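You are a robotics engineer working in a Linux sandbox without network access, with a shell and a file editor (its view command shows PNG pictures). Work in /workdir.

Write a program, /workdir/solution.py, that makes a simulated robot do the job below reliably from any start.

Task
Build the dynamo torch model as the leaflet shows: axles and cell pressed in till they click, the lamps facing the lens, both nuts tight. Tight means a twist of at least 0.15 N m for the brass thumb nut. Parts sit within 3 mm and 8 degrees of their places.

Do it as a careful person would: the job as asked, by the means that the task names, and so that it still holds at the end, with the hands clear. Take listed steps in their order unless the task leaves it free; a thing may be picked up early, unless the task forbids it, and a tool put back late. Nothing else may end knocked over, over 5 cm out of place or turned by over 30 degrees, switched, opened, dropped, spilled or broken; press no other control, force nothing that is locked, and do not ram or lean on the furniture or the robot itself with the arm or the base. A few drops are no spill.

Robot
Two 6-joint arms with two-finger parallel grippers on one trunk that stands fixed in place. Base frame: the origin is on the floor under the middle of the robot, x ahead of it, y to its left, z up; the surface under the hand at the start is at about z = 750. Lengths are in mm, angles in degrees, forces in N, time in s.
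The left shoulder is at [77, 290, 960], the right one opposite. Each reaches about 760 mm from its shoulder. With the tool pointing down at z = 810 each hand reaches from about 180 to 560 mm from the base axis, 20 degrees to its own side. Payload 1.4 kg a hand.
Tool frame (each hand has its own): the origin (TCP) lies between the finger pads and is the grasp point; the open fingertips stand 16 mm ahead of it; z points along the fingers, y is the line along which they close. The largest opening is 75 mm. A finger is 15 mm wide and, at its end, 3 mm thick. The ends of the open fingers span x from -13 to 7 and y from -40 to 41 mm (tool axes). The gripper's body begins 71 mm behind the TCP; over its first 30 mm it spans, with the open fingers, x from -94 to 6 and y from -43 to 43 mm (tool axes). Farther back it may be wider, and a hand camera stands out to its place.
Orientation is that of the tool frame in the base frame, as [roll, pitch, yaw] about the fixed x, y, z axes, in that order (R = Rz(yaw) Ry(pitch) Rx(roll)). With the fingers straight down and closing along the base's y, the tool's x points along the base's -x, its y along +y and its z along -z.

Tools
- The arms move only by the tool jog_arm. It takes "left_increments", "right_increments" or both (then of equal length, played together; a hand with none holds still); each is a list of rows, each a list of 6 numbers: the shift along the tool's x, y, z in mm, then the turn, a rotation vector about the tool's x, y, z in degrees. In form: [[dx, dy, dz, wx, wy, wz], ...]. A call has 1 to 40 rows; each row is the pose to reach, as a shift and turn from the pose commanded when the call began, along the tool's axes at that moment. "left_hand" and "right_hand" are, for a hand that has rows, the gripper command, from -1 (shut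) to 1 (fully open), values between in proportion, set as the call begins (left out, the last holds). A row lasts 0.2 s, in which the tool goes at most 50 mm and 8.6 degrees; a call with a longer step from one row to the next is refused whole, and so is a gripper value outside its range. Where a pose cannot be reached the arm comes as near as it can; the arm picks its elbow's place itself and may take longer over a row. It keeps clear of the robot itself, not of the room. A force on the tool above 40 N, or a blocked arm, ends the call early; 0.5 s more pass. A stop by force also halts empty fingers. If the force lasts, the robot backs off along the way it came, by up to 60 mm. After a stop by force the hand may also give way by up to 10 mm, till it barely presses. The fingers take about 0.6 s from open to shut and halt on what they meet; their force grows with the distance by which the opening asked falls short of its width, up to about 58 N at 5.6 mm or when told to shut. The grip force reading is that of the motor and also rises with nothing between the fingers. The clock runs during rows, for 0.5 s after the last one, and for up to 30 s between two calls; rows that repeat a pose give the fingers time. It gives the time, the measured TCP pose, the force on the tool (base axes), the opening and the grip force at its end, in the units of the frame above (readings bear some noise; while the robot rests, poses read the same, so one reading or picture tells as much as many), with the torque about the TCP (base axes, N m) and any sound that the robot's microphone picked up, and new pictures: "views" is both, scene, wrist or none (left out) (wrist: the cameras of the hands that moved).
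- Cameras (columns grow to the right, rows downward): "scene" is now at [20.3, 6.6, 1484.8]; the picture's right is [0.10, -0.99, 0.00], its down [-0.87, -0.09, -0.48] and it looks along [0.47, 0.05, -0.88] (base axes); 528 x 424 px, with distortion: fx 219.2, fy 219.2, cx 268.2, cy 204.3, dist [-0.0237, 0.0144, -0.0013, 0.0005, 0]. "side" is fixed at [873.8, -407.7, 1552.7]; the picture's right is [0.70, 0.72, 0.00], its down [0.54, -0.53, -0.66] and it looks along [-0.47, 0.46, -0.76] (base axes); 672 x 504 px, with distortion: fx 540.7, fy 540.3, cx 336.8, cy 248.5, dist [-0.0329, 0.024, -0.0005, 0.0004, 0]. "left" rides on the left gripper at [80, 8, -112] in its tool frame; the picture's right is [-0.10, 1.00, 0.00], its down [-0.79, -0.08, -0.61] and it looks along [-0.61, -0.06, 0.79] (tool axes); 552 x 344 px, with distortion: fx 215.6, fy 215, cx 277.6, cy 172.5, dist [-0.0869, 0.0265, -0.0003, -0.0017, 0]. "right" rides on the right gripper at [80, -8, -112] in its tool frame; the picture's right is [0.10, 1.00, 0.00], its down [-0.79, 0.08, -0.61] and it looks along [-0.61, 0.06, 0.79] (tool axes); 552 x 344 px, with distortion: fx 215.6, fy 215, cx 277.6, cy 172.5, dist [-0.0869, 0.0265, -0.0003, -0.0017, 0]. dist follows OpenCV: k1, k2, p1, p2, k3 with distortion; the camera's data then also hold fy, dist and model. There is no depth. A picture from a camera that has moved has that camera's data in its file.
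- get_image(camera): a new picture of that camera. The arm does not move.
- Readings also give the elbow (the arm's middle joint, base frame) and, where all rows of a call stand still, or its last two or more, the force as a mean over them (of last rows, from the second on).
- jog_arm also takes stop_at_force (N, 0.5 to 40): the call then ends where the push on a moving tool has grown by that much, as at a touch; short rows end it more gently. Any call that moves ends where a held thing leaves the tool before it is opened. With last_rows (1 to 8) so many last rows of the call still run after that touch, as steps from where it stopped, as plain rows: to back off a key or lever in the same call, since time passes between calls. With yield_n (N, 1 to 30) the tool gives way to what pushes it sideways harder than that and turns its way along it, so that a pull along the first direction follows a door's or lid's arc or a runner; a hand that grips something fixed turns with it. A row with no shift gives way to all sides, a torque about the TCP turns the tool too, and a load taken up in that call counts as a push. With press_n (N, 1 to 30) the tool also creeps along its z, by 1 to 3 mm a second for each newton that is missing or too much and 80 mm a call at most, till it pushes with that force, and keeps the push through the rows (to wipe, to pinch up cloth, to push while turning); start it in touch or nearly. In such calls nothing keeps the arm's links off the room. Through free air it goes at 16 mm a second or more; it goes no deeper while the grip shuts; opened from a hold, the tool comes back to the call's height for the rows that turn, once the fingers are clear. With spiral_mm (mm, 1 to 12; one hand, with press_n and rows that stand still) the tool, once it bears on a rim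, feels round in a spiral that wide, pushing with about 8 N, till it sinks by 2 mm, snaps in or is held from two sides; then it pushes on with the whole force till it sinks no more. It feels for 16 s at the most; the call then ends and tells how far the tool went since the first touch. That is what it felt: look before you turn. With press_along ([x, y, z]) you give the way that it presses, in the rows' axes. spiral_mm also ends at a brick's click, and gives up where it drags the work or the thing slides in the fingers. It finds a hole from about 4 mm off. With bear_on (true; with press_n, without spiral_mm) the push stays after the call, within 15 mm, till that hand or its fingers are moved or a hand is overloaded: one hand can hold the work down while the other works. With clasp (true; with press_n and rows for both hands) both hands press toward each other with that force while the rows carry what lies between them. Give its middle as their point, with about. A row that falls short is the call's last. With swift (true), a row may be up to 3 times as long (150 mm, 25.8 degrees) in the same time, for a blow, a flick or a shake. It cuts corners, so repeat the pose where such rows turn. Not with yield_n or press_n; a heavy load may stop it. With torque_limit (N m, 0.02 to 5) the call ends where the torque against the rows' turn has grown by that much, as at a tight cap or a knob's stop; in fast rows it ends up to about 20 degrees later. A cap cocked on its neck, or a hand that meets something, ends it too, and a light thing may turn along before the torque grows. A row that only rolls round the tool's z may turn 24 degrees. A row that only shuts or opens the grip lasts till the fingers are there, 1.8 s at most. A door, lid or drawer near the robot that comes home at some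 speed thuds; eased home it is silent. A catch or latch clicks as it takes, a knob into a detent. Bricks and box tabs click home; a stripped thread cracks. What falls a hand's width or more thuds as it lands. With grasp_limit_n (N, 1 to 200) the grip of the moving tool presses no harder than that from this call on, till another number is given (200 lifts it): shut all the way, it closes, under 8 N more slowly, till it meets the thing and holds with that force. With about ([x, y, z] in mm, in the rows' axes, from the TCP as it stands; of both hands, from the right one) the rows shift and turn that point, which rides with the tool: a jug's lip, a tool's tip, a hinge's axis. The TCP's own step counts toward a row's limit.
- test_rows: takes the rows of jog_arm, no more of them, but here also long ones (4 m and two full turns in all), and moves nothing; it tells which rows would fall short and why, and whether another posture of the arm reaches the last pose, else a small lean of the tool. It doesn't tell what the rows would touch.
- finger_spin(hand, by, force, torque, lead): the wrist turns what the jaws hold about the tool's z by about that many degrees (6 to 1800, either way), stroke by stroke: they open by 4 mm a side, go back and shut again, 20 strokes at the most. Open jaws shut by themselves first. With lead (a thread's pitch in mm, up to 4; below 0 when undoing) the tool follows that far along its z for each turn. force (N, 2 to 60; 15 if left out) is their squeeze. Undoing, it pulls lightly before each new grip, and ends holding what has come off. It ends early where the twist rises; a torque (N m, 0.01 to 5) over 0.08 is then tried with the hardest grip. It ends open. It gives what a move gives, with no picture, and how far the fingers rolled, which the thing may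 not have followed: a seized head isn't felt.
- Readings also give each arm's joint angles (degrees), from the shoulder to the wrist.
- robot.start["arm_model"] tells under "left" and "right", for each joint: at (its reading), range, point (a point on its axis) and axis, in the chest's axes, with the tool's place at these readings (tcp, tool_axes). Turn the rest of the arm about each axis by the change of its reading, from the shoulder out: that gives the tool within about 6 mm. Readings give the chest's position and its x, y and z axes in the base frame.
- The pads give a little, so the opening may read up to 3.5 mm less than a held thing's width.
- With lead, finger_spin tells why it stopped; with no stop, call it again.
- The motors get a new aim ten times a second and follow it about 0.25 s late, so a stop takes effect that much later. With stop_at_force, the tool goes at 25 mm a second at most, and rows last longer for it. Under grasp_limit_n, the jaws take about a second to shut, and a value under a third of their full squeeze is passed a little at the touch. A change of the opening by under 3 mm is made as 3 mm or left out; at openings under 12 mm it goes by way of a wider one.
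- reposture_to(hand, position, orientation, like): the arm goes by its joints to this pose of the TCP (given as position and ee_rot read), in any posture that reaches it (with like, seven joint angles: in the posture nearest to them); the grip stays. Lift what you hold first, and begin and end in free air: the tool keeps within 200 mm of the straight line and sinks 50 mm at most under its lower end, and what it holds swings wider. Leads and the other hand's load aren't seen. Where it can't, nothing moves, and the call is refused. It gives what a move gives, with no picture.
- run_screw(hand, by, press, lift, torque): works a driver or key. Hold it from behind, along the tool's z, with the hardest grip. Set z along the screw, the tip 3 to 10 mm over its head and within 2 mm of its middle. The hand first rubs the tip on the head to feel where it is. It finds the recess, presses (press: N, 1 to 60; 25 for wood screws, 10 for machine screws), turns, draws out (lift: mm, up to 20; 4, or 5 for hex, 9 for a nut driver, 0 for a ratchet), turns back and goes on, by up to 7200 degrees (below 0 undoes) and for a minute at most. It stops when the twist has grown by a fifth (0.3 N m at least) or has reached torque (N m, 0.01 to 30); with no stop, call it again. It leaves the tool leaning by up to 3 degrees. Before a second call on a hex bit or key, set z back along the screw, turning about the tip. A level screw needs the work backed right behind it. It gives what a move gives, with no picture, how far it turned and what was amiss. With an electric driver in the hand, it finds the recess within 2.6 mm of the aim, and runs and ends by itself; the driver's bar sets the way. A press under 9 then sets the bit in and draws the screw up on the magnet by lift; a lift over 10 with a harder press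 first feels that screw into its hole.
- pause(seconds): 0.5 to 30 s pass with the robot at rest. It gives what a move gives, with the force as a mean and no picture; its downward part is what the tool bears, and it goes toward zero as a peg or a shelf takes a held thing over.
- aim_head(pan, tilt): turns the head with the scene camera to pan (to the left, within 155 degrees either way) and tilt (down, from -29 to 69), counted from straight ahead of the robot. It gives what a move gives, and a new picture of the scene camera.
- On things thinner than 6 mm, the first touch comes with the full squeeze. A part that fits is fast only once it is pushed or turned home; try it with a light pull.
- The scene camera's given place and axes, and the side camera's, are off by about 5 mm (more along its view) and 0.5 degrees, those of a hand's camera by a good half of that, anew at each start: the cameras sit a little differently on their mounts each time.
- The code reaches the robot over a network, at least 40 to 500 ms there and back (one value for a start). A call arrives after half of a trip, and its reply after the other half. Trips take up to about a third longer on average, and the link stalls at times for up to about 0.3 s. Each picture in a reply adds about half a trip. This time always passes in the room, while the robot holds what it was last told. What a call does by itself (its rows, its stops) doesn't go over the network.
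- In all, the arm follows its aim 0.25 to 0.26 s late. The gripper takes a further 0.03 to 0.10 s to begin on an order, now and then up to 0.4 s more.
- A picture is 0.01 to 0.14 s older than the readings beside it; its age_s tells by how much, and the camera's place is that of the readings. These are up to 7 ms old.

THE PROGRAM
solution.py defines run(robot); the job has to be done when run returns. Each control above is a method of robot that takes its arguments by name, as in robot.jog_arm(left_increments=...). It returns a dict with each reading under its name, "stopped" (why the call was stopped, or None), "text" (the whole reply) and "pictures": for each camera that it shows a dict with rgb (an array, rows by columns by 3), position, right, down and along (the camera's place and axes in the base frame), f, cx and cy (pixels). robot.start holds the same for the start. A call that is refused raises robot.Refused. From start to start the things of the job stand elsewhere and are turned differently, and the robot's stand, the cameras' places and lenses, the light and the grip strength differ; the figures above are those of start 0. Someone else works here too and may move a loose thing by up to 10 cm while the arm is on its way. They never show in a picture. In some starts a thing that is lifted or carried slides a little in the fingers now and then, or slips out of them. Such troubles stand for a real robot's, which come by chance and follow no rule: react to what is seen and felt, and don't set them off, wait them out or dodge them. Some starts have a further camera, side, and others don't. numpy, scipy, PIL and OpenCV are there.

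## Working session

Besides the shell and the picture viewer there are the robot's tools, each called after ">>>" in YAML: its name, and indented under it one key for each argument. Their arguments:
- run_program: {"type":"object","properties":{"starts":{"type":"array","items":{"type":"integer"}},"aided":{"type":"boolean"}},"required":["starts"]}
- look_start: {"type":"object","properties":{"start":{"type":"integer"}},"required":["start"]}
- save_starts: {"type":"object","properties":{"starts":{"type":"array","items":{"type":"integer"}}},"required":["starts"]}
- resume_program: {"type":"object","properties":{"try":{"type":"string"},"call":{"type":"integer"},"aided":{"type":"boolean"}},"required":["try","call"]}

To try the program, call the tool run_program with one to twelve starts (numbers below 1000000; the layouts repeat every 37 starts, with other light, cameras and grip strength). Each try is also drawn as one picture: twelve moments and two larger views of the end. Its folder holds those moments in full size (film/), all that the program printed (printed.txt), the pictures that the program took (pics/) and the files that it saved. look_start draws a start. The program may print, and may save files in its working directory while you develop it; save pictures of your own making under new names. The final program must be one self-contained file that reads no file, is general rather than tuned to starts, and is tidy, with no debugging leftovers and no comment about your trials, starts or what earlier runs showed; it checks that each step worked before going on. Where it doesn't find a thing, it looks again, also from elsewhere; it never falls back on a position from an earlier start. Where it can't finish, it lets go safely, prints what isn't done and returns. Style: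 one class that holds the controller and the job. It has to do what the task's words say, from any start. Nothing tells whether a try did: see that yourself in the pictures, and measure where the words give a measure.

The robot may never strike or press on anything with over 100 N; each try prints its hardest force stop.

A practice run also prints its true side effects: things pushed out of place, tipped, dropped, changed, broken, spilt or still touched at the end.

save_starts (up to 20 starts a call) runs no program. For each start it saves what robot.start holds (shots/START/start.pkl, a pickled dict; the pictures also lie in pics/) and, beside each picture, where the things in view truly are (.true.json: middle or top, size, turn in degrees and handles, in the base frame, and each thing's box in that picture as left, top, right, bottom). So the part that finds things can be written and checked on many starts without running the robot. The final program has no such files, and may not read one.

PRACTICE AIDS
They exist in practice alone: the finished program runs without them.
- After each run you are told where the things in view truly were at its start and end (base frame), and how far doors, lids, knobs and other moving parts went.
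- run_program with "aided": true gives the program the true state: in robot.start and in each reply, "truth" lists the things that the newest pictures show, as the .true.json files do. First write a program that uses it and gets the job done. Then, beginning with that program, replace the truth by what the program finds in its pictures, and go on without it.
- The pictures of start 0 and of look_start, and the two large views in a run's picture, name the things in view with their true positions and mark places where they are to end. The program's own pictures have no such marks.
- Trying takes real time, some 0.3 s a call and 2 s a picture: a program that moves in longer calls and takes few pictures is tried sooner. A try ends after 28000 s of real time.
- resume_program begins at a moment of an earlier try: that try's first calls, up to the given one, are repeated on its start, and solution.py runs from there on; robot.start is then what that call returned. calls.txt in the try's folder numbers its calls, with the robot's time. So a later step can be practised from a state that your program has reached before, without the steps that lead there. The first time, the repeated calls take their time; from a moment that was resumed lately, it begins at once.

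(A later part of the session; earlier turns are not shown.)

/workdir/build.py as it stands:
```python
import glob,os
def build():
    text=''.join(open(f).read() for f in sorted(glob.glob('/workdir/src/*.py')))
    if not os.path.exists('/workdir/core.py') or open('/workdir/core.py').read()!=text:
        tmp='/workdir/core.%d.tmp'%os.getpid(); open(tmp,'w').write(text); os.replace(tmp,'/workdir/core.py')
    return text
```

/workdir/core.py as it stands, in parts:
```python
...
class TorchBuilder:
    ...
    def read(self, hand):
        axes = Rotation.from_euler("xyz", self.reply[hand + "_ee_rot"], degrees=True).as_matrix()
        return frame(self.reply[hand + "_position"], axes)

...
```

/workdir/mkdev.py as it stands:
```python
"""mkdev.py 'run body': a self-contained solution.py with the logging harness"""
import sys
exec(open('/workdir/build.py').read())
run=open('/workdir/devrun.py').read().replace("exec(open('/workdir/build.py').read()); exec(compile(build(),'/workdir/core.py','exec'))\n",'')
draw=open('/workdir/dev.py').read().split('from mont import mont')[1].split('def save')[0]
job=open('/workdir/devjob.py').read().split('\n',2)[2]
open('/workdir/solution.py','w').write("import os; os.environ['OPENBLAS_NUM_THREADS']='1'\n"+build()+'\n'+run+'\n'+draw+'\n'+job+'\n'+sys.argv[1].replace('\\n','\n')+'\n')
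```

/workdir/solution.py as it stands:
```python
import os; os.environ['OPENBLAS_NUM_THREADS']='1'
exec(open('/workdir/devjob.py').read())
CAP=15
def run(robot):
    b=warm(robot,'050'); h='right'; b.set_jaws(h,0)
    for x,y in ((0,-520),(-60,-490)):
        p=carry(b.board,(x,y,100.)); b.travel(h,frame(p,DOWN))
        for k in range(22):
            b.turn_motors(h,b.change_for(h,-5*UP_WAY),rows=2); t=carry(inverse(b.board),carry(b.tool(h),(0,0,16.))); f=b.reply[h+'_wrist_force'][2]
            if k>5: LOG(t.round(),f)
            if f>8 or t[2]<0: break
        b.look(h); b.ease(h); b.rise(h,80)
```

```bash
cd /workdir && cat src/h_robot.py src/i_stock.py
```

```text
# ---------------------------------------------------------------- the controller and the job

ON_LEVEL = (10, 10, 0.01, 0.01, 0.01, 3)
SURE, DOUBTFUL = 0.8, 0.45
UP_WAY, SIDE_WAYS, ROUND_WAY = np.array([(0, 0, 1, 0, 0, 0), (1, 1, 0, 1, 1, 1), (0, 0, 0, 0, 0, 1)], float)
GUESSES = np.random.default_rng(1).normal(size=(900, 6)) * np.linspace(0.5, 1.8, 900)[:, None] * (1, 1, 1, 1, 1, 0.6)
HUB_POSTURE = np.array([0.0, 5.0, 100.0, 60.0, 90.0, 0.0])
STIFFNESS = np.radians([80, 80, 80, 10, 10, 10])
ROWS_PER_DEGREE = np.array([0.3, 0.3, 0.2, 0.125, 0.125, 0.125])
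TIGHT_TWIST, AIMED_TWIST = 0.22, 0.33


class Setback(Exception):
    """A step did not work out; it may be tried again."""


class TorchBuilder:
    """Calibrates both arms on the case, finds the parts and fits them in the leaflet's order."""

    def __init__(self, robot):
        self.robot, self.reply = robot, robot.start
        self.arms = {hand: self.make_arm(hand) for hand in HANDS}
        self.case = self.board = self.maps = self.sky = None
        self.clicked, self.case_lost, self.setbacks, self.dice = False, False, 0, np.random.default_rng(0)
        self.steps, self.parts = [make_step(*entry) for entry in LEAFLET], []

    def make_arm(self, hand):
        read = self.read(hand)
        return Record(chain=make_chain(self.robot.start, hand), errors=USUAL_ERRORS, slack=0.0, part=None,
                      lead=np.zeros(6), idle=np.zeros(6),
                      mount=inverse(read) @ make_view(self.robot.start["pictures"][hand]).pose,
                      side=1 if hand == "left" else -1, doubt=45.0, gain=np.ones(3, np.float32))

    # ------------------------------------------------------------ readings

    def read(self, hand):
        axes = Rotation.from_euler("xyz", self.reply[hand + "_ee_rot"], degrees=True).as_matrix()
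        return frame(self.reply[hand + "_position"], axes)

    def angles(self, hand):
        return backward(self.arms[hand].chain, self.read(hand))

    def tool(self, hand):
        """The tool's true pose."""
        arm = self.arms[hand]
        return true_tool(arm.chain, arm.errors, self.angles(hand), arm.slack)

    def opening(self, hand):
        return self.reply[hand + "_gripper_width"]

    def look(self, hand):
        """A new picture of a wrist camera, with its true pose."""
        arm = self.arms[hand]
        self.reply = {**self.reply, **self.robot.get_image(camera=hand)}
        view, tool = make_view(self.reply["pictures"][hand]), self.tool(hand)
        view.pose, view.gain = tool @ nudge(arm.mount, arm.errors[MOUNT]), arm.gain
        view.hidden = hand_mask(view, tool, self.opening(hand) + 3 * (arm.part is not None))
        view.solids = [] if arm.part is None else placed(arm.part.kind.shape, tool @ arm.part.grip)
        return view

    # ------------------------------------------------------------ the room

    def solids(self, without=None):
        """All that is known to be on the table."""
        found = placed(BOARD, self.board) + placed(CASE, self.case)
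        for part in self.parts:
            if part is not without and part.pose is not None and part.hand is None:
                found += placed(part.kind.shape, part.pose)
        return found

    def furniture(self):
        foot = foot_of(np.mean([arm.errors for arm in self.arms.values()], 0))
        return placed(CLUTTER, self.board) + placed([STAND], foot)

    def map_room(self, without=None):
        """Maps the height of things, and how high the hands must travel: what is missing could stand anywhere."""
        solids = self.solids(without) + self.furniture() + placed(COLUMNS, np.eye(4))
        unknown = placed([BLANKET] * bool(self.missing() or self.case_lost), shifted(self.board, 40 * self.case_lost * Z))
        self.maps, self.sky = height_map(solids), height_map(solids + unknown)
        tall = cv2.dilate((self.maps[0] > 10000).astype(np.uint8), np.ones((23, 23), np.uint8))
        self.maps[0][tall > 0] = 15000

    # ------------------------------------------------------------ moving

    def send(self, hand, path, **options):
        """One call that turns the motors' aims by as much as it takes from the present angles through a path.

        What the motors fall short by adds to the lead of their aims, which a stop takes away.
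        """
        arm, before = self.arms[hand], self.angles(hand)
        aims = forward(arm.chain, np.vstack([before, path]) + arm.lead)[0]
        steps = inverse(aims[0]) @ aims[1:]
        rows = np.c_[steps[:, :3, 3], turn_of(steps)]
        self.reply = self.robot.jog_arm(**{hand + "_increments": rows.round(3).tolist()}, **options)
        text, after, swings = self.reply["text"], self.angles(hand), np.array(path)[:, 0]
        self.clicked |= "snap" in text or "click" in text
        arm.lead = (arm.lead + path[-1] - after) * (not self.reply["stopped"] and "out of reach" not in text)
        for swing in np.diff(np.r_[before[0], swings[np.abs(swings - swings[-1]) > 0.5], after[0]]):
            arm.slack = np.clip(arm.slack + swing / USUAL_ERRORS[PLAY], -1, 1)
        part = arm.part
        if part is not None and self.opening(hand) < part.width - 4:
            part.pose, part.hand, part.last, arm.part = None, None, self.tool(hand)[:3, 3], None
            raise Setback(f"the {part.kind.name} slipped out of the fingers")
        if self.reply["stopped"] and "torque_limit" not in options:
            raise Setback(f"the {hand} arm was stopped: {self.reply['stopped']}")

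    def follow(self, hand, path, stride=30.0, **options):
        """Moves through a dense path of motor angles, in rows of even length."""
        chain, path = self.arms[hand].chain, np.vstack([self.angles(hand), path])
        poses = forward(chain, path)[0]
        turns = length(turn_of(poses[1:, :3, :3] @ poses[:-1, :3, :3].transpose(0, 2, 1)))
        far = np.cumsum(np.maximum(length(np.diff(poses[:, :3, 3], axis=0)) / stride, turns / 7.5))
        marks = np.linspace(0, far[-1], int(far[-1]) + 2)[1:]
        aims = np.stack([np.interp(marks, np.r_[0, far], column) for column in path.T], 1)
        for rows in np.array_split(aims, 1 + len(aims) // 39):
            self.send(hand, [*rows, rows[-1]], **options)
            if self.reply["stopped"]:
                break
            if length(gap(forward(chain, rows[-1])[0], self.read(hand))[:3]) > 18:
                raise Setback(f"the {hand} arm fell short")

    def set_jaws(self, hand, opening):
        self.send(hand, [self.angles(hand)], **{hand + "_hand": float(np.clip(opening / 37.5 - 1, -1, 1))})

    def motors_for(self, hand, poses):
        """The motor angles for true poses close by."""
        arm = self.arms[hand]
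        here = motor_angles(arm.chain, arm.errors, self.tool(hand))
        return self.angles(hand) + motor_angles(arm.chain, arm.errors, np.array(poses)) - here

    def glide(self, hand, goal, stride=10.0, **options):
        """Goes straight to a true pose close by."""
        start = self.tool(hand)
        path = [nudge(start, share * gap(goal, start)) for share in np.linspace(0, 1, 7)[1:]]
        self.follow(hand, self.motors_for(hand, path), stride, **options)

    def load_points(self, hand):
        part = self.arms[hand].part
        return () if part is None else carry(part.grip, part.kind.points)

    def route(self, hand, goal, tries=0):
        """A path of motor angles to a true pose that rises just enough to clear everything, if there is one."""
        arm, start, groups = self.arms[hand], self.tool(hand), hand_points(self.opening(hand), self.load_points(hand))

        def headroom(angles):
            return clearance(self.sky, arm.chain, true_tool(arm.chain, arm.errors, angles), groups, ROOMY) - arm.doubt

        def exits(pose):
            """The ways straight up from a pose that end in free room, or else the highest one."""
            poses = shifted(pose, np.arange(0, 200, 5.0)[:, None] * Z)
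            reachable = np.cumprod(np.r_[True, joint_room(arm.chain, arm.errors, poses[1:]) > 0.5]).sum()
            angles = motor_angles(arm.chain, arm.errors, poses[:reachable])
            room = headroom(angles)
            free = np.flatnonzero(room > 7)[::4]
            return [(angles[:k + 1], room[k]) for k in (free if len(free) else [room.argmax()])]

        def line(*corners):
            return np.vstack([np.linspace(a, b, 2 + int(np.abs(b - a).max() / 1.5)) for a, b in zip(corners, corners[1:])])

        def detours(ends):
            """Corners on the way: none, postures with the hand drawn in, or random ones that are near those."""
            hubs, (low, high) = np.array([np.r_[end[0], HUB_POSTURE[1:]] for end in ends]), arm.chain.limits.T
            yield from ([], [hubs.mean(0)], hubs)
            while True:
                yield np.clip(ends + self.dice.random((2, 6)) * (hubs - ends) + self.dice.normal(0, 8, (2, 6)), low + 3, high - 3)

        pairs = sorted(((up, down) for up in exits(start) for down in exits(goal)), key=lambda p: len(p[0][0]) + len(p[1][0]))
        corners = [detours(np.array([up[-1], down[-1]])) for (up, _), (down, _) in pairs]
        for _ in range(3 + tries // len(pairs)):
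            for ((up, first), (down, last)), between in zip(pairs, corners):
                across = line(up[-1], *next(between), down[-1])
                climb = np.arange(len(across)) / (2 + self.setbacks)
                needed = np.minimum(first + climb, max(last, -5 - arm.doubt) + climb[::-1])
                if (headroom(across) > np.minimum(needed, 7) - 2).all():
                    return np.vstack([up, across, down[::-1]])

    def travel(self, hand, goal):
        """Goes to a true pose, over everything on the table."""
        path = self.route(hand, goal, 150)
        if path is None:
            raise Setback(f"no free way for the {hand} arm")
        self.follow(hand, path)
        self.arms[hand].idle = self.arms[hand].lead

    def visit(self, hand, poses):
        """Goes to the first of some poses that has a free way to it; returns its index."""
        for index, pose in enumerate(poses[:12]):
            path = self.route(hand, pose)
            if path is not None:
                self.follow(hand, path)
                return index

    def rise(self, hand, height, up=Z):
        """Goes straight up, as far as the joints allow."""
        arm = self.arms[hand]
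        poses = shifted(self.tool(hand), np.linspace(0, height, 9)[1:, None] * up)
        reachable = np.cumprod(joint_room(arm.chain, arm.errors, poses) > 0.5).sum()
        self.glide(hand, poses[max(reachable - 1, 0)])

    def turn_motors(self, hand, *changes, rows=1):
        """Turns the motors by small angles in one call; what the tool bears on keeps it from getting there."""
        path = [self.angles(hand)]
        for change in changes:
            count = max(rows, 1 + int(np.abs(change) @ ROWS_PER_DEGREE))
            path += list(path[-1] + np.outer(np.arange(1, count + 1) / count, change))
        self.send(hand, path[1:])

    def change_for(self, hand, step):
        return self.motors_for(hand, [nudge(self.tool(hand), step)])[0] - self.angles(hand)

    def ease(self, hand, lift=0.0):
        """Takes back the commands that the tool could not follow, so that it bears on nothing; then lifts it."""
        arm = self.arms[hand]
        self.turn_motors(hand, -arm.lead, self.change_for(hand, lift * UP_WAY))
        arm.idle = np.zeros(6)

    def settle(self, hand, goal, aside=0.8, upward=1.0, tries=9):
        """Corrects the soft arm's aim till the fingertips, and what they hold, rest where they should."""
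        points = np.vstack([hand_points(30)[0], np.reshape(self.load_points(hand), (-1, 3))])
        for count in range(tries):
            miss = carry(goal, points) - carry(self.tool(hand), points)
            landed = self.reply[hand + "_wrist_force"][2] > 6 and miss[:, 2].mean() < 0
            if landed and miss[:, 2].mean() < -4:
                raise Setback(f"the {hand} hand has landed on something")
            if landed or length(miss / (aside, aside, upward)).max() < 1.2 + count / 8:
                break
            self.turn_motors(hand, self.change_for(hand, gap(goal, self.tool(hand))))
        self.note("settle", miss=gap(goal, self.tool(hand)), count=count)

    def park_pose(self, hand):
        side = self.arms[hand].side
        return frame((290, 500 * side, 1000), turn(Z * 40 * side) @ DOWN)

    def viewpoints(self, hand, target, distance):
        """Free and reachable tool poses from which the wrist camera sees a point ahead of the fingers."""
        arm = self.arms[hand]
        slants = (11, 21) if arm.part is None else (2, 10)
        yaw, pitch, roll, slant = (values.ravel() for values in np.meshgrid(
            np.arange(-120, 121, 15), np.arange(-25, 51, 12.5), (-30, -15, 0, 15, 30), slants))
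        axes = spin(Z, yaw + heading(target - arm.chain.points[0])) @ spin(Y, -pitch) @ spin(X, roll) @ DOWN
        poses = frames(target - (axes @ (arm.mount[:3, 3] + distance * spin(Y, -slant) @ Z)[..., None])[..., 0], axes)
        poses = poses[joint_room(arm.chain, arm.errors, poses) > 5]
        groups = hand_points(self.opening(hand), self.load_points(hand))
        return poses[clearance(self.sky, arm.chain, poses, groups, ROOMY) > 8 + arm.doubt]

    # ------------------------------------------------------------ getting to know the scene

    def overview(self):
        """Finds the case and the board with the head camera."""
        for pan, tilt in ((10, 62), (25, 55), (-10, 55)):
            view = make_view(self.robot.aim_head(pan=pan, tilt=tilt)["pictures"]["scene"])
            case = find_case([view], (), ON_LEVEL)
            board = find_board(view, placed(CASE, case.pose) + placed([STAND], np.eye(4)))
            self.note("overview", view=view, case=case, board=board)
            if min(case.share, board.share) > 0.25:
                return case.pose, board.pose
        raise Setback("the case was not found")

    def calibrate(self, hand):
        """Learns an arm's errors from pictures of the case, taken in postures that differ as much as they can."""
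        arm, sightings, visited = self.arms[hand], [], []
        for number in range(14):
            target = carry(self.case, ((0, -70, 70)[number % 3], 10, FLOOR))
            poses = self.viewpoints(hand, target, (310, 270, 230)[min(number // 3, 2)])
            eyes = unit(poses[:, :3] @ arm.mount[:, 3] - target)
            poses = poses[eyes[:, 2] > (0.85 if number < 2 else 0.65)]
            angles = motor_angles(arm.chain, arm.errors, poses)
            if visited:
                novelty = length((angles[:, None] - visited) * (1.5, 1.5, 1.5, 1, 1.3, 0.5)).min(1)
                merit = np.minimum(novelty, 25 + 10 * number) - 0.05 * length(angles - visited[-1])
            else:
                merit = -poses[:, 2, 2]
            self.visit(hand, poses[np.argsort(-merit)])
            visited.append(self.angles(hand))
            view, around, spread = self.look(hand), placed(BOARD[:1], self.board), (15, 15, 15, 4, 4, 4)
            fit = fit_shape([view], CASE, self.case, spread, around, (10, 8, 6, 4, 3, 2, 2))
            if fit.share < 0.6:
                fit = max(fit, find_case([view], around, spread), key=lambda f: f.share)
            self.note("calibrate", view=view, fit=fit)
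            if fit.share > 0.5:
                sightings.append(Record(angles=visited[-1], slack=arm.slack, seen=inverse(view.pose) @ fit.pose,
                                        place=self.case, view=view))
                arm.errors = fit_errors(arm.chain, arm.errors, arm.mount, sightings)
                arm.doubt = max(0, 40 - 8 * len(sightings))
        self.note("calibrated", hand=hand, sightings=sightings)
        if len(sightings) < 9 or np.median(length(sighting_misses(arm.chain, arm.errors, arm.mount, sightings))) > 1.5:
            raise Setback(f"the {hand} arm could not be calibrated")
        views = [sighting.view for sighting in sightings]
        for view, sighting in zip(views, sightings):
            tool = true_tool(arm.chain, arm.errors, sighting.angles, sighting.slack)
            view.pose = tool @ nudge(arm.mount, arm.errors[MOUNT])
        arm.gain = board_gain(views, self.board, self.case)
        for view in views:
            view.gain = arm.gain
        return views

    def look_at(self, hand, target, distance, earlier=(), faces=None, around=()):
        """A picture of a point, from a direction that adds to the earlier pictures and shows one of the faces."""
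        arm = self.arms[hand]
        poses = self.viewpoints(hand, target, distance)
        eyes = poses[:, :3] @ arm.mount[:, 3]
        free = ~blocked(*self.furniture()[-1], eyes, target[None], 12)[:, 0]
        if not free.any():
            return None
        poses, sights = poses[free], unit(eyes[free] - target)
        moves = np.abs(motor_angles(arm.chain, arm.errors, poses) - self.angles(hand)).max(1)
        merit = -0.5 * np.abs(np.degrees(np.arccos(sights[:, 2])) - 35) - 0.1 * moves
        merit -= 40 * np.isfinite(cast(around, target, sights)[0])
        if earlier:
            known = unit(np.array([view.pose[:3, 3] for view in earlier]) - target)
            merit += np.minimum(np.degrees(np.arccos(np.clip(sights @ known.T, -1, 1))).min(1), 50)
        if faces is not None:
            merit += 60 * np.minimum(np.abs(sights @ faces), 0.7)
        merit += self.dice.normal(size=len(merit)) * min(self.setbacks, 3) * 3
        return None if self.visit(hand, poses[np.argsort(-merit)]) is None else self.look(hand)

    def survey(self, hand, spots):
        """Pictures that show each of the spots from several directions, as far as the arm can."""
        arm, views, targets = self.arms[hand], [self.look(hand)], []
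        for spot in spots:
            if not targets or length(np.array(targets) - spot).min() > 100:
                targets.append(spot)
        poses = np.vstack([self.viewpoints(hand, target, 250)[::2] for target in targets])
        angles, cameras = motor_angles(arm.chain, arm.errors, poses), poses @ arm.mount
        sights = spots - cameras[:, None, :3, 3]
        local, lens = sights @ cameras[:, :3, :3], Record(**{**vars(views[0]), "pose": np.eye(4)})
        worth = (in_sight(lens, project(lens, local), 25) & (unit(local)[..., 2] > 0.72) & (unit(sights)[..., 2] < -0.65)
                 & ~blocked(*self.furniture()[-1], cameras[:, :3, 3], spots, 8)) * np.minimum(270 / length(sights), 1) ** 3
        need, sights = np.where(worth.sum(0) > 0, 3.0, 0), unit(sights)
        while len(poses) and len(views) < 20:
            gain = np.minimum(worth, need) @ need
            effort = 1 + np.abs(angles - self.angles(hand)).max(1) / 200 + self.dice.random(len(gain)) * self.setbacks / 4
            order = np.argsort(-gain / effort)
            reached = self.visit(hand, poses[order]) if gain[order[0]] > 2 + len(spots) / 30 else None
            if reached is None:
                break
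            best = order[reached]
            views.append(self.look(hand))
            need = np.maximum(need - worth[best], 0)
            worth = worth * np.where(worth[best] > 0.3, np.minimum(length(sights - sights[best]) / 0.5, 1), 1)
        return views

    def spots(self, hand):
        """Places where a part could lie, on a hand's side of the table."""
        grid = carry(self.board, make_grid((15, 8), (210, 437), 35).reshape(-1, 3))
        grid = grid[(carry(inverse(self.board), grid)[:, 1] * self.arms[hand].side > -20)]
        return np.c_[grid[:, :2], height_at(self.ground(), grid) + 8]

    def get_bearings(self):
        """Calibrates both arms while the case stands still, and returns pictures of the whole board."""
        for hand, arm in self.arms.items():
            self.follow(hand, np.linspace(self.angles(hand), backward(arm.chain, self.park_pose(hand)), 40))
        self.case, self.board = self.overview()
        self.parts = [Record(kind=step.kind, pose=None, last=None, step=None, hand=None, grip=None, way=None,
                             width=0.0, checked=True, inspected=False, level=True, certain=True, failures=0,
                             stations=[]) for step in self.steps]
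        self.map_room()
        views = []
        for hand in HANDS:
            views += self.calibrate(hand) + self.survey(hand, self.spots(hand))
            self.travel(hand, self.park_pose(hand))
        if length(gap(self.overview()[0], self.case)) > 2:
            raise Setback("the case was moved")
        self.board = fit_shape(views[::2], BOARD, self.board, ON_LEVEL, placed(CASE, self.case)).pose
        return views

    # ------------------------------------------------------------ finding the parts

    def ground(self, below=0.0):
        """The height of what loose parts can lie on; one that falls may come to rest on fitted parts, up to a height."""
        fitted = [item for part in self.parts if part.step is not None for item in placed(part.kind.shape, part.pose)
                  if corners_of(*item)[:, 2].max() < below]
        return height_map(placed(BOARD[:1], self.board) + placed(CASE[:2], self.case) + fitted)

    def around(self, part, reach=90):
        return near(self.solids(part), carry(part.pose, part.kind.middle), part.kind.radius + reach)

    def missing(self, kind=None):
        return [part for part in self.parts if part.pose is None and (kind is None or part.kind is kind)]

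    def nearer_hand(self, point):
        """The hand that reaches a point more easily; the other one gets out of its way."""
        hand = min(HANDS, key=lambda h: length(self.arms[h].chain.points[0] - point))
        self.make_way(hand)
        return hand

    def make_way(self, hand):
        """Parks the other arm."""
        for other in HANDS:
            if other != hand and length(gap(self.park_pose(other), self.tool(other))[:3]) > 30:
                self.travel(other, self.park_pose(other))

    def take_stock(self, views):
        """Finds the missing parts: first those that wait in holders, then the loose ones."""
        for kind, holder in HOLDERS:
            pose = self.board @ holder
            middle = carry(pose, kind.middle)
            if self.missing(kind) and not any(part.pose is not None and length(gap(part.pose, pose)[:2]) < 10
                                              for part in self.parts):
                fit = refine(nearest_views(views, middle, 4), kind, pose, near(self.solids(), middle, kind.radius + 90),
                             (2, 2, 0.3, 1, 1, 1))
                self.note("holder", kind=kind, fit=fit, pose=pose)
                if fit.merit > DOUBTFUL:
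                    self.missing(kind)[0].pose = fit.pose
        self.map_room()
        self.locate(views)
        if any(part.last is not None for part in self.missing()):
            self.locate(views, on_top=True)
        self.map_room()

    def locate(self, views, on_top=False):
        """Looks for the missing parts in the pictures, and takes a closer look at what is in doubt."""
        ground, furniture = self.ground(2000 * on_top), self.furniture()
        grid = carry(self.case, make_grid((0, 10), (155, 88), 3)) if on_top else carry(self.board, make_grid((15, 8), (219, 450), 3))
        grid[..., 2] = height_at(ground, grid)
        strange, colour = evidence(views, self.solids() + furniture + placed([TABLE], self.board), grid, on_top)
        strange *= height_at(height_map(furniture[:-1]), grid) <= TABLE_TOP
        for kind in SEARCH_ORDER:
            for part in self.missing(kind):
                taken = height_map([item for other in self.parts if other.pose is not None and other.hand is None
                                    and not (on_top and other.step) for item in placed(other.kind.shape, other.pose)])
                fits = []
                for place in likely_places(kind, strange * (height_at(taken, grid, 9) <= TABLE_TOP), colour, grid, 6):
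                    fits.append(recognise(views, kind, place, self.solids(), ground))
                    if fits[-1].merit > SURE:
                        break
                fits.sort(key=lambda fit: -fit.merit)
                self.note("found", kind=kind, fits=fits)
                for fit in fits[:3]:
                    if 0.2 < fit.merit <= SURE:
                        fit = self.inspect(kind, fit.pose)
                    if fit.merit > DOUBTFUL:
                        self.adopt(part, fit, fit.level and fit.lead > 1)
                        break

    def adopt(self, part, fit, checked):
        part.pose, part.level, part.certain, part.checked = fit.pose, fit.level, fit.lead > 0.7, checked

    def close_ups(self, hand, kind, pose, around, count, earlier=()):
        """More pictures of a part from close by and from different sides."""
        views, faces = list(earlier), pose[:3, :3] @ kind.marks[0].normal if kind.marks else None
        for _ in range(count):
            for distance in (195, 230, 270, 320):
                view = self.look_at(hand, carry(pose, kind.middle), distance, views, faces, around)
                if view is not None:
                    views.append(view)
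                    break
        return views

    def inspect(self, kind, pose, part=None):
        """The fit of a part in close pictures."""
        middle = carry(pose, kind.middle)
        ground, around = self.ground(middle[2]), near(self.solids(part), middle, kind.radius + 90)
        views = self.close_ups(self.nearer_hand(middle), kind, pose, around, 3)
        fit = measure(views, kind, pose, around, ground)
        if fit.merit < SURE:
            place = np.r_[middle[:2], height_at(ground, middle)]
            fit = max(fit, recognise(views, kind, place, around, ground), key=lambda f: f.rank)
        if fit.merit > DOUBTFUL and fit.lead < 1:
            views = self.close_ups(self.nearer_hand(middle), kind, fit.pose, around, 3, views)
            fit = measure(views, kind, fit.pose, around, ground)
        self.note("inspected", kind=kind, fit=fit, views=views, around=around)
        return fit

    def lose(self, part):
        part.pose, part.last = None, carry(part.pose, part.kind.middle)
        self.map_room()

    def update_stock(self, kind):
        """Makes sure where all parts of a kind are: looks closely, then round the last known place, then everywhere."""
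        for wide in (False, True, None):
            for part in self.parts:
                part.inspected = part.kind is kind and part.pose is not None and not part.checked
                if part.inspected:
                    fit = self.inspect(kind, part.pose, part)
                    self.adopt(part, fit, True)
                    if fit.merit < DOUBTFUL:
                        self.lose(part)
            self.map_room()
            lost, views = [part.last for part in self.missing(kind) if part.last is not None], []
            if not self.missing(kind):
                return
            for hand in HANDS if wide else ():
                self.make_way(hand)
                views += self.survey(hand, self.spots(hand))
            for place in lost if wide is False else ():
                spots = np.vstack([self.spots(hand) for hand in HANDS])
                views += self.survey(self.nearer_hand(place), spots[length((spots - place)[:, :2]) < 125])
            if views:
                self.take_stock(views)
        raise Setback(f"the {kind.name} was not found")

    def move_case(self, pose):
        for part in self.parts:
            if part.step is not None:
                part.pose = pose @ inverse(self.case) @ part.pose
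        self.case = pose

    def check_case(self, view, spans=(6, 4, 3, 2, 2)):
        """Corrects the case's pose by one picture."""
        level = flat(*self.case[:2, 3], BOARD_TOP, heading(self.case[:, 0]))
        shape = CASE + [solid for part in self.parts if part.step is not None
                        for solid in rebased(part.kind.shape, inverse(self.case) @ part.pose)]
        fit = fit_shape([view], shape, level, (spans[0], spans[0], 1, 0.2, 0.2, 2), placed(BOARD, self.board), spans)
        self.note("case", fit=fit, view=view, shape=shape, change=gap(fit.pose, self.case))
        self.case_lost = fit.share < 0.35
        if self.case_lost:
            raise Setback("the case is no longer where it was")
        self.move_case(fit.pose)

    def find_case_again(self):
        """Finds the case with the head camera, and then more exactly with a hand's."""
        self.map_room()
        for hand in HANDS:
            self.travel(hand, self.park_pose(hand))
        pose = self.overview()[0]
        self.move_case(pose @ flat(0, 0, 0, 180) @ frame((0, -24.8, 0)) if pose[:3, 0] @ self.case[:3, 0] < 0 else pose)
        self.map_room()
        middle = carry(self.case, FLOOR * Z)
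        view = self.look_at(self.nearer_hand(middle), middle, 290)
        if view is None:
            raise Setback("the case is out of sight")
        self.check_case(view, (12, 8, 6, 4, 3, 2, 2))
        self.map_room()
```

```bash
cd /workdir && sleep 400; cat o1.txt o2.txt | cut -c1-260; pgrep -f t62.py
```

```text
044_start0 missing []:  | axle r2.8(37>37) | switch l6.0(5>8) l3.5(38>52) l5.8(0>0) | cell r1.7(45>45) l5.8(0>0) | lamp board l3.0(30>30) | reflector r6.2(4>0) r3.5(37>52) r6.2(8>7) | sleeve r5.0(0>0) r2.4(38>52) l6.2(8>8) | nut r5.7(0>0) l5.7(0>0) 48s
044_start13 missing ['lamp board']:  | axle r5.9(15>15) l6.5(0>0) | flywheel l2.4(17>38) l5.3(0>0) | nut l2.8(30>30) 17s
044_start22 missing []:  | cell r5.2(0>0) r2.8(53>38) l5.2(8>7) | lamp board r6.4(0>0) r6.3(8>8) | sleeve r6.5(0>0) l6.5(0>0) | nut r5.1(34>8) l5.7(0>0) | nut r3.8(21>23) r5.4(8>8) 26s
044_start29 missing []:  | black pinion l1.6(45>45) | lever l5.4(0>0) l5.0(0>0) | flywheel l2.7(21>38) l5.3(0>0) | cell r5.3(0>0) l5.3(0>0) l2.8(38>52) l5.8(0>0) | lamp board l5.4(15>15) l6.4(0>0) | sleeve r5.1(0>0) r2.4(30>60) l6.5(0>0) | nut l3.9(22>23) l2.4
044_start4 missing []:  | black pinion l5.4(0>0) l2.9(38>52) l6.5(0>0) | sleeve r6.5(0>0) l6.5(0>0) | nut r5.0(5>38) l5.7(0>0) 20s
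044_start7 missing ['yellow gear']:  8s
047_start38 missing []:  | black pinion l5.4(0>0) l2.9(38>52) l6.5(0>0) | cell r5.2(0>0) l5.2(7>8) l2.8(38>52) l5.8(0>0) | reflector r5.1(7>8) l3.0(45>45) l6.4(0>0) | nut l5.5(1>15) l5.7(0>0) | nut X X r6.4(15>15) r6.7(0>0) 35s
047_start43 missing ['white pinion']:  | cell r4.6(15>15) l2.2(45>45) l5.8(0>0) | lamp board l5.7(15>15) l6.4(0>0) | nut r5.5(9>15) r5.5(8>8) 18s
047_start48 missing []:  | axle r5.6(15>15) l6.5(0>0) | cell r4.5(0>0) r2.8(38>52) l5.8(0>0) | sleeve r6.2(15>15) l6.5(0>0) | nut r5.7(0>0) l5.6(0>0) | nut r5.1(10>8) r5.4(15>15) 26s
047_start51 missing []:  | nut r5.7(0>0) l5.2(8>8) | nut r5.1(15>8) l5.7(0>0) 10s
047_start56 missing []:  | switch l6.0(8>8) l3.1(52>38) l5.8(0>0) | reflector r3.4(38>52) r5.1(15>15) | sleeve r6.5(0>0) l6.5(0>0) | nut r4.1(16>30) l5.7(0>0) | nut r4.4(33>8) r0.7(38>52) r5.7(0>0) 24s
047_start68 missing []:  | white pinion l2.8(30>30) l2.1(52>38) l5.4(0>0) | reflector r2.5(47>38) l6.4(0>0) | lens r6.3(0>0) r3.9(30>30) | cover l2.6(16>16) | nut r1.5(11>52) l5.7(0>0) 33s
050_start100 missing []:  | reflector r5.0(23>23) l5.8(8>7) l3.6(45>45) l6.4(0>0) | nut r5.7(0>0) l5.7(0>0) | nut r5.6(4>15) r5.7(0>0) 52s
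050_start102 missing []:  | nut r5.5(5>15) r5.7(0>0) 7s
050_start107 missing []:  | white pinion l4.4(21>30) l5.4(0>0) | cell l3.7(23>22) l2.8(38>52) l5.8(0>0) | nut r5.7(0>0) l5.7(0>0) 14s
050_start109 missing []:  | nut r4.0(23>15) l2.3(52>38) l5.7(0>0) | nut r4.9(0>0) l2.3(52>38) l5.6(8>7) 20s
050_start92 missing []:  | black pinion l2.4(45>45) l6.5(0>0) | switch l6.4(0>0) l3.5(37>52) l5.8(0>0) | nut r5.7(0>0) l5.7(0>0) 14s
044_start10 missing []:  | lever l5.5(0>0) l5.0(0>0) | reflector l3.9(30>30) l3.1(30>60) l6.4(0>0) | nut r5.6(7>8) l5.7(0>0) 19s
044_start17 missing []:  | black pinion l2.4(45>45) l6.5(0>0) | lever l5.5(0>0) l5.0(0>0) | switch l6.3(8>0) l5.8(0>0) | cell r5.3(0>0) r2.2(45>45) r4.7(23>23) | reflector r6.4(0>0) l3.5(53>38) l6.2(8>7) 24s
044_start23 missing []:  | axle r4.3(30>30) l6.5(0>0) | axle r5.2(15>15) l6.5(0>0) | black pinion l5.4(0>0) r2.9(52>38) l6.5(0>0) | switch r4.3(30>30) l3.5(53>37) l3.5(38>53) l5.8(0>0) | reflector r5.8(16>0) l6.2(8>7) | sleeve r6.5(0>0) l6.5(0>0) 37s
044_start36 missing ['yellow gear']:  | switch l6.1(7>23) l5.8(0>0) | cell r5.2(0>0) r2.3(38>53) l5.8(0>0) | sleeve r5.4(12>15) l6.5(0>0) | nut r1.3(13>37) r2.3(52>38) l5.7(0>0) 28s
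044_start5 missing []:  | axle r4.4(30>30) l6.5(0>0) | axle r5.3(22>23) l6.5(0>0) | black pinion l5.4(0>0) l2.2(53>38) | switch l6.4(5>0) l5.8(0>0) | cell r6.5(0>0) l5.5(8>7) 29s
044_start8 missing []:  | axle r2.9(37>37) | flywheel l0.3(35>52) l5.3(0>0) | switch r2.6(37>38) l5.8(0>0) | lamp board r6.4(0>0) l6.1(8>8) | nut l2.9(30>30) | nut r5.6(6>0) l5.6(8>8) 29s
047_start40 missing []:  | black pinion l3.5(28>22) l2.5(37>53) l6.5(0>0) | reflector r6.4(0>0) l3.2(45>45) l6.4(0>0) | nut r4.8(15>15) l5.7(0>0) | nut r4.0(10>15) r5.7(0>0) 28s
047_start46 missing ['white pinion']:  | black pinion l2.4(45>45) l6.5(0>0) | cell r5.3(0>0) r2.2(45>45) r5.8(0>0) | reflector r5.8(8>8) l6.2(8>7) | nut r5.4(12>15) r5.7(0>0) 19s
047_start49 missing []:  | axle r2.9(37>37) | switch l5.2(4>0) l3.0(52>38) l5.8(0>0) | cell r3.0(30>30) | lamp board l3.6(30>30) l6.4(0>0) | nut l4.8(7>15) l5.7(0>0) | nut r5.6(1>15) l5.6(0>0) 18s
047_start53 missing []:  | axle r6.1(15>15) l6.5(0>0) | black pinion l1.6(45>45) | switch l6.1(8>7) l2.6(52>38) l5.8(0>0) | nut r4.3(21>15) l5.7(0>0) | nut r5.5(6>15) l5.7(0>0) 24s
047_start61 missing []:  | coil l5.2(3>0) l5.1(0>0) | switch l6.1(8>8) l2.9(38>52) l5.8(0>0) | nut r4.9(12>30) l5.7(0>0) | nut r5.5(7>15) l5.6(0>0) 17s
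047_start69 missing ['white pinion']:  | black pinion l2.4(45>45) l6.5(0>0) | flywheel l1.2(25>45) l5.3(0>0) | cell r5.3(0>0) l2.2(45>45) l5.8(0>0) | sleeve r2.0(38>52) r6.3(7>7) | nut r5.5(18>8) l5.7(0>0) | nut r5.6(5>8) r5.7(0>0) 37s
050_start101 missing []:  | switch r2.3(30>30) | sleeve r6.5(0>0) l6.5(0>0) 18s
050_start104 missing []:  | coil X l3.6(30>30) l5.5(0>0) | switch l6.3(6>0) l3.0(53>38) l5.8(0>0) | nut r5.5(4>15) l5.7(0>0) | nut r4.3(16>38) l5.7(0>0) 17s
050_start108 missing []:  | cell r2.3(45>45) r5.8(0>0) | lamp board r6.4(0>0) r6.0(15>15) | reflector r6.4(0>0) l3.6(45>45) l5.4(15>15) | nut r4.0(20>38) r4.8(15>15) | nut r3.7(15>38) r5.7(0>0) 18s
050_start89 missing []:  | lever l5.4(0>0) l5.0(0>0) | reflector r6.4(0>0) r6.4(0>0) 9s
050_start94 missing []:  | axle r4.4(30>30) l6.5(0>0) | axle r5.5(22>23) l6.5(0>0) | black pinion l2.6(17>8) l2.2(53>37) | reflector r6.4(0>0) l3.5(52>38) l5.9(8>7) | nut r5.1(35>8) l5.6(8>7) 27s
050_start99 missing []:  | black pinion l5.4(0>0) l2.9(38>52) l6.5(0>0) | cell r6.4(3>0) l5.8(0>0) | reflector r2.9(45>45) r6.4(0>0) | nut r5.6(12>0) l5.7(0>0) 19s
21155
```

```bash
cd /workdir && pgrep -f t62.py; tail -n 2 o1.txt | cut -c1-200; python mkdev.py 'CAP=40\ndef run(robot):\n    tolerant(warm(robot,"050"),tries=8,skip=[0,1,2,3,4,5,6,7,8,10,11,13,14,15,16,17,18])' && python -c "import ast;ast.parse(open('solution.py').read())" && cat lg.sh sm.py | head -40
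```

```text
050_start92 missing []:  | black pinion l2.4(45>45) l6.5(0>0) | switch l6.4(0>0) l3.5(37>52) l5.8(0>0) | nut r5.7(0>0) l5.7(0>0) 14s
050_start95 missing ['nut']:  | black pinion l1.8(45>45) l6.5(0>0) | lever l5.0(15>15) l5.3(0>0) 11s
#!/bin/bash
# lg.sh RUN START FROM TO : log lines between call numbers
awk -v a=$3 -v b=$4 '{ if (match($0,/#[0-9]+/)) n=substr($0,RSTART+1,RLENGTH-1)+0; if (n>=a && n<=b) print }' /workdir/runs/$1_start$2/log.txt | cut -c1-${5:-230}
import sys,glob,re,itertools
for d in sorted(glob.glob('runs/%s_start*'%sys.argv[1]),key=lambda d:int(d.split('start')[1])):
    L=[re.sub(r'SETBACK |the ','',l.strip())[:60] for l in open(d+'/log.txt') if re.search('SETBACK|GAVE|END|Error',l)]
    out=[]
    for k,g in itertools.groupby(L,key=lambda l:l.split(' ',1)[1]):
        g=list(g); out.append(g[0]+(' x%d'%len(g) if len(g)>1 else ''))
    print(d.split('start')[1]+':','; '.join(out[:22]+out[22:][-1:]))
```

>>> run_program:
  starts: [100,92]
  aided: true

```text
start 100: the program ran to its end; ended at 279 s after 180 calls; force stops 0; side effects: none; picture: runs/053_start100/film.png
truly, at the start (base frame, mm): torch model case middle [355.0, 95.0, 805.0], turned -90.0 degrees; toothed lever middle [239.0, 387.0, 765.0], turned 72.0 degrees; black pinion middle [384.0, 460.0, 772.0], turned -117.0 degrees; copper coil middle [355.0, 355.0, 766.0], turned -23.0 degrees; model flywheel middle [219.0, 106.0, 766.0], turned 24.0 degrees; short white pinion middle [485.0, 255.0, 767.0], turned -153.0 degrees; yellow gear middle [476.0, 369.0, 769.0], turned 48.0 degrees; red switch block middle [225.0, -41.0, 770.0], turned -49.0 degrees; lamp board middle [294.0, -106.0, 780.0], turned -64.0 degrees; model reflector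 middle [198.0, -317.0, 760.0], turned 166.0 degrees; model lens middle [337.0, -245.0, 780.0], turned -90.0 degrees; spacer sleeve middle [449.0, -92.0, 784.0], turned -68.0 degrees; spacer sleeve middle [498.0, -272.0, 784.0], turned -148.0 degrees; clear cover middle [492.0, 95.0, 776.0], turned -90.0 degrees; steel axle middle [487.0, -120.0, 787.0], turned -90.0 degrees; steel axle middle [487.0, -175.0, 787.0], turned -90.0 degrees
truly, at the end (base frame, mm): torch model case middle [355.0, 95.0, 805.0], turned -90.0 degrees; toothed lever middle [239.0, 387.0, 765.0], turned 72.0 degrees; black pinion middle [384.0, 460.0, 772.0], turned -117.0 degrees; copper coil middle [355.0, 355.0, 766.0], turned -23.0 degrees; model flywheel middle [219.0, 106.0, 766.0], turned 24.0 degrees; short white pinion middle [485.0, 255.0, 767.0], turned -153.0 degrees; yellow gear middle [476.0, 369.0, 769.0], turned 48.0 degrees; red switch block middle [331.0, 37.0, 796.0], turned -90.0 degrees; lamp board middle [294.0, -106.0, 780.0], turned -64.0 degrees; model reflector middle [367.0, -17.0, 804.0], turned -90.0 degrees; model lens middle [337.0, -245.0, 780.0], turned -90.0 degrees; spacer sleeve middle [449.0, -92.0, 784.0], turned -68.0 degrees; spacer sleeve middle [498.0, -272.0, 784.0], turned -148.0 degrees; clear cover middle [492.0, 95.0, 776.0], turned -90.0 degrees; steel axle middle [487.0, -120.0, 787.0], turned -90.0 degrees; steel axle middle [487.0, -175.0, 787.0], turned -90.0 degrees
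undone [0, 1, 2, 3, 4, 5, 6, 7, 8, 10, 11, 13, 14, 15, 16, 17, 18]

start 92: the program ran to its end; ended at 124 s after 77 calls; force stops 0; side effects: none; picture: runs/053_start92/film.png
truly, at the start (base frame, mm): torch model case middle [405.0, 95.0, 805.0], turned -90.0 degrees; toothed lever middle [275.0, 408.0, 765.0], turned -98.0 degrees; black pinion middle [428.0, 504.0, 761.0], turned -6.0 degrees; copper coil middle [256.0, 178.0, 766.0], turned 4.0 degrees; model flywheel middle [514.0, 323.0, 766.0], turned -67.0 degrees; short white pinion middle [557.0, 257.0, 767.0], turned -13.0 degrees; yellow gear middle [517.0, 415.0, 769.0], turned -90.0 degrees; red switch block middle [268.0, -100.0, 770.0], turned -152.0 degrees; lamp board middle [325.0, -145.0, 780.0], turned -17.0 degrees; model reflector middle [247.0, -284.0, 778.0], turned -89.0 degrees; model lens middle [387.0, -245.0, 780.0], turned -90.0 degrees; spacer sleeve middle [471.0, -101.0, 784.0], turned 32.0 degrees; spacer sleeve middle [253.0, -184.0, 784.0], turned -106.0 degrees; clear cover middle [542.0, 95.0, 776.0], turned -90.0 degrees; steel axle middle [537.0, -120.0, 787.0], turned -90.0 degrees; steel axle middle [537.0, -175.0, 787.0], turned -90.0 degrees
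truly, at the end (base frame, mm): torch model case middle [405.0, 95.0, 805.0], turned -90.0 degrees; toothed lever middle [275.0, 408.0, 765.0], turned -98.0 degrees; black pinion middle [428.0, 504.0, 761.0], turned -6.0 degrees; copper coil middle [256.0, 178.0, 766.0], turned 4.0 degrees; model flywheel middle [514.0, 323.0, 766.0], turned -67.0 degrees; short white pinion middle [557.0, 257.0, 767.0], turned -13.0 degrees; yellow gear middle [517.0, 415.0, 769.0], turned -90.0 degrees; red switch block middle [381.0, 37.0, 796.0], turned -90.0 degrees; lamp board middle [325.0, -145.0, 780.0], turned -17.0 degrees; model reflector middle [417.0, -16.0, 804.0], turned -90.0 degrees; model lens middle [387.0, -245.0, 780.0], turned -90.0 degrees; spacer sleeve middle [471.0, -101.0, 784.0], turned 32.0 degrees; spacer sleeve middle [253.0, -184.0, 784.0], turned -106.0 degrees; clear cover middle [542.0, 95.0, 776.0], turned -90.0 degrees; steel axle middle [537.0, -120.0, 787.0], turned -90.0 degrees; steel axle middle [537.0, -175.0, 787.0], turned -90.0 degrees
undone [0, 1, 2, 3, 4, 5, 6, 7, 8, 10, 11, 13, 14, 15, 16, 17, 18]
```

```bash
cd /workdir && rm -rf src_054 && cp -r src src_054 && python mkdev.py 'CAP=160\ndef run(robot):\n    tolerant(B(Counting(robot)),tries=12)' && cp solution.py sol_054_dev.py; df -h /workdir | tail -1
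```

```text
/dev/vda        252G  9.3G   72G  12% /
```

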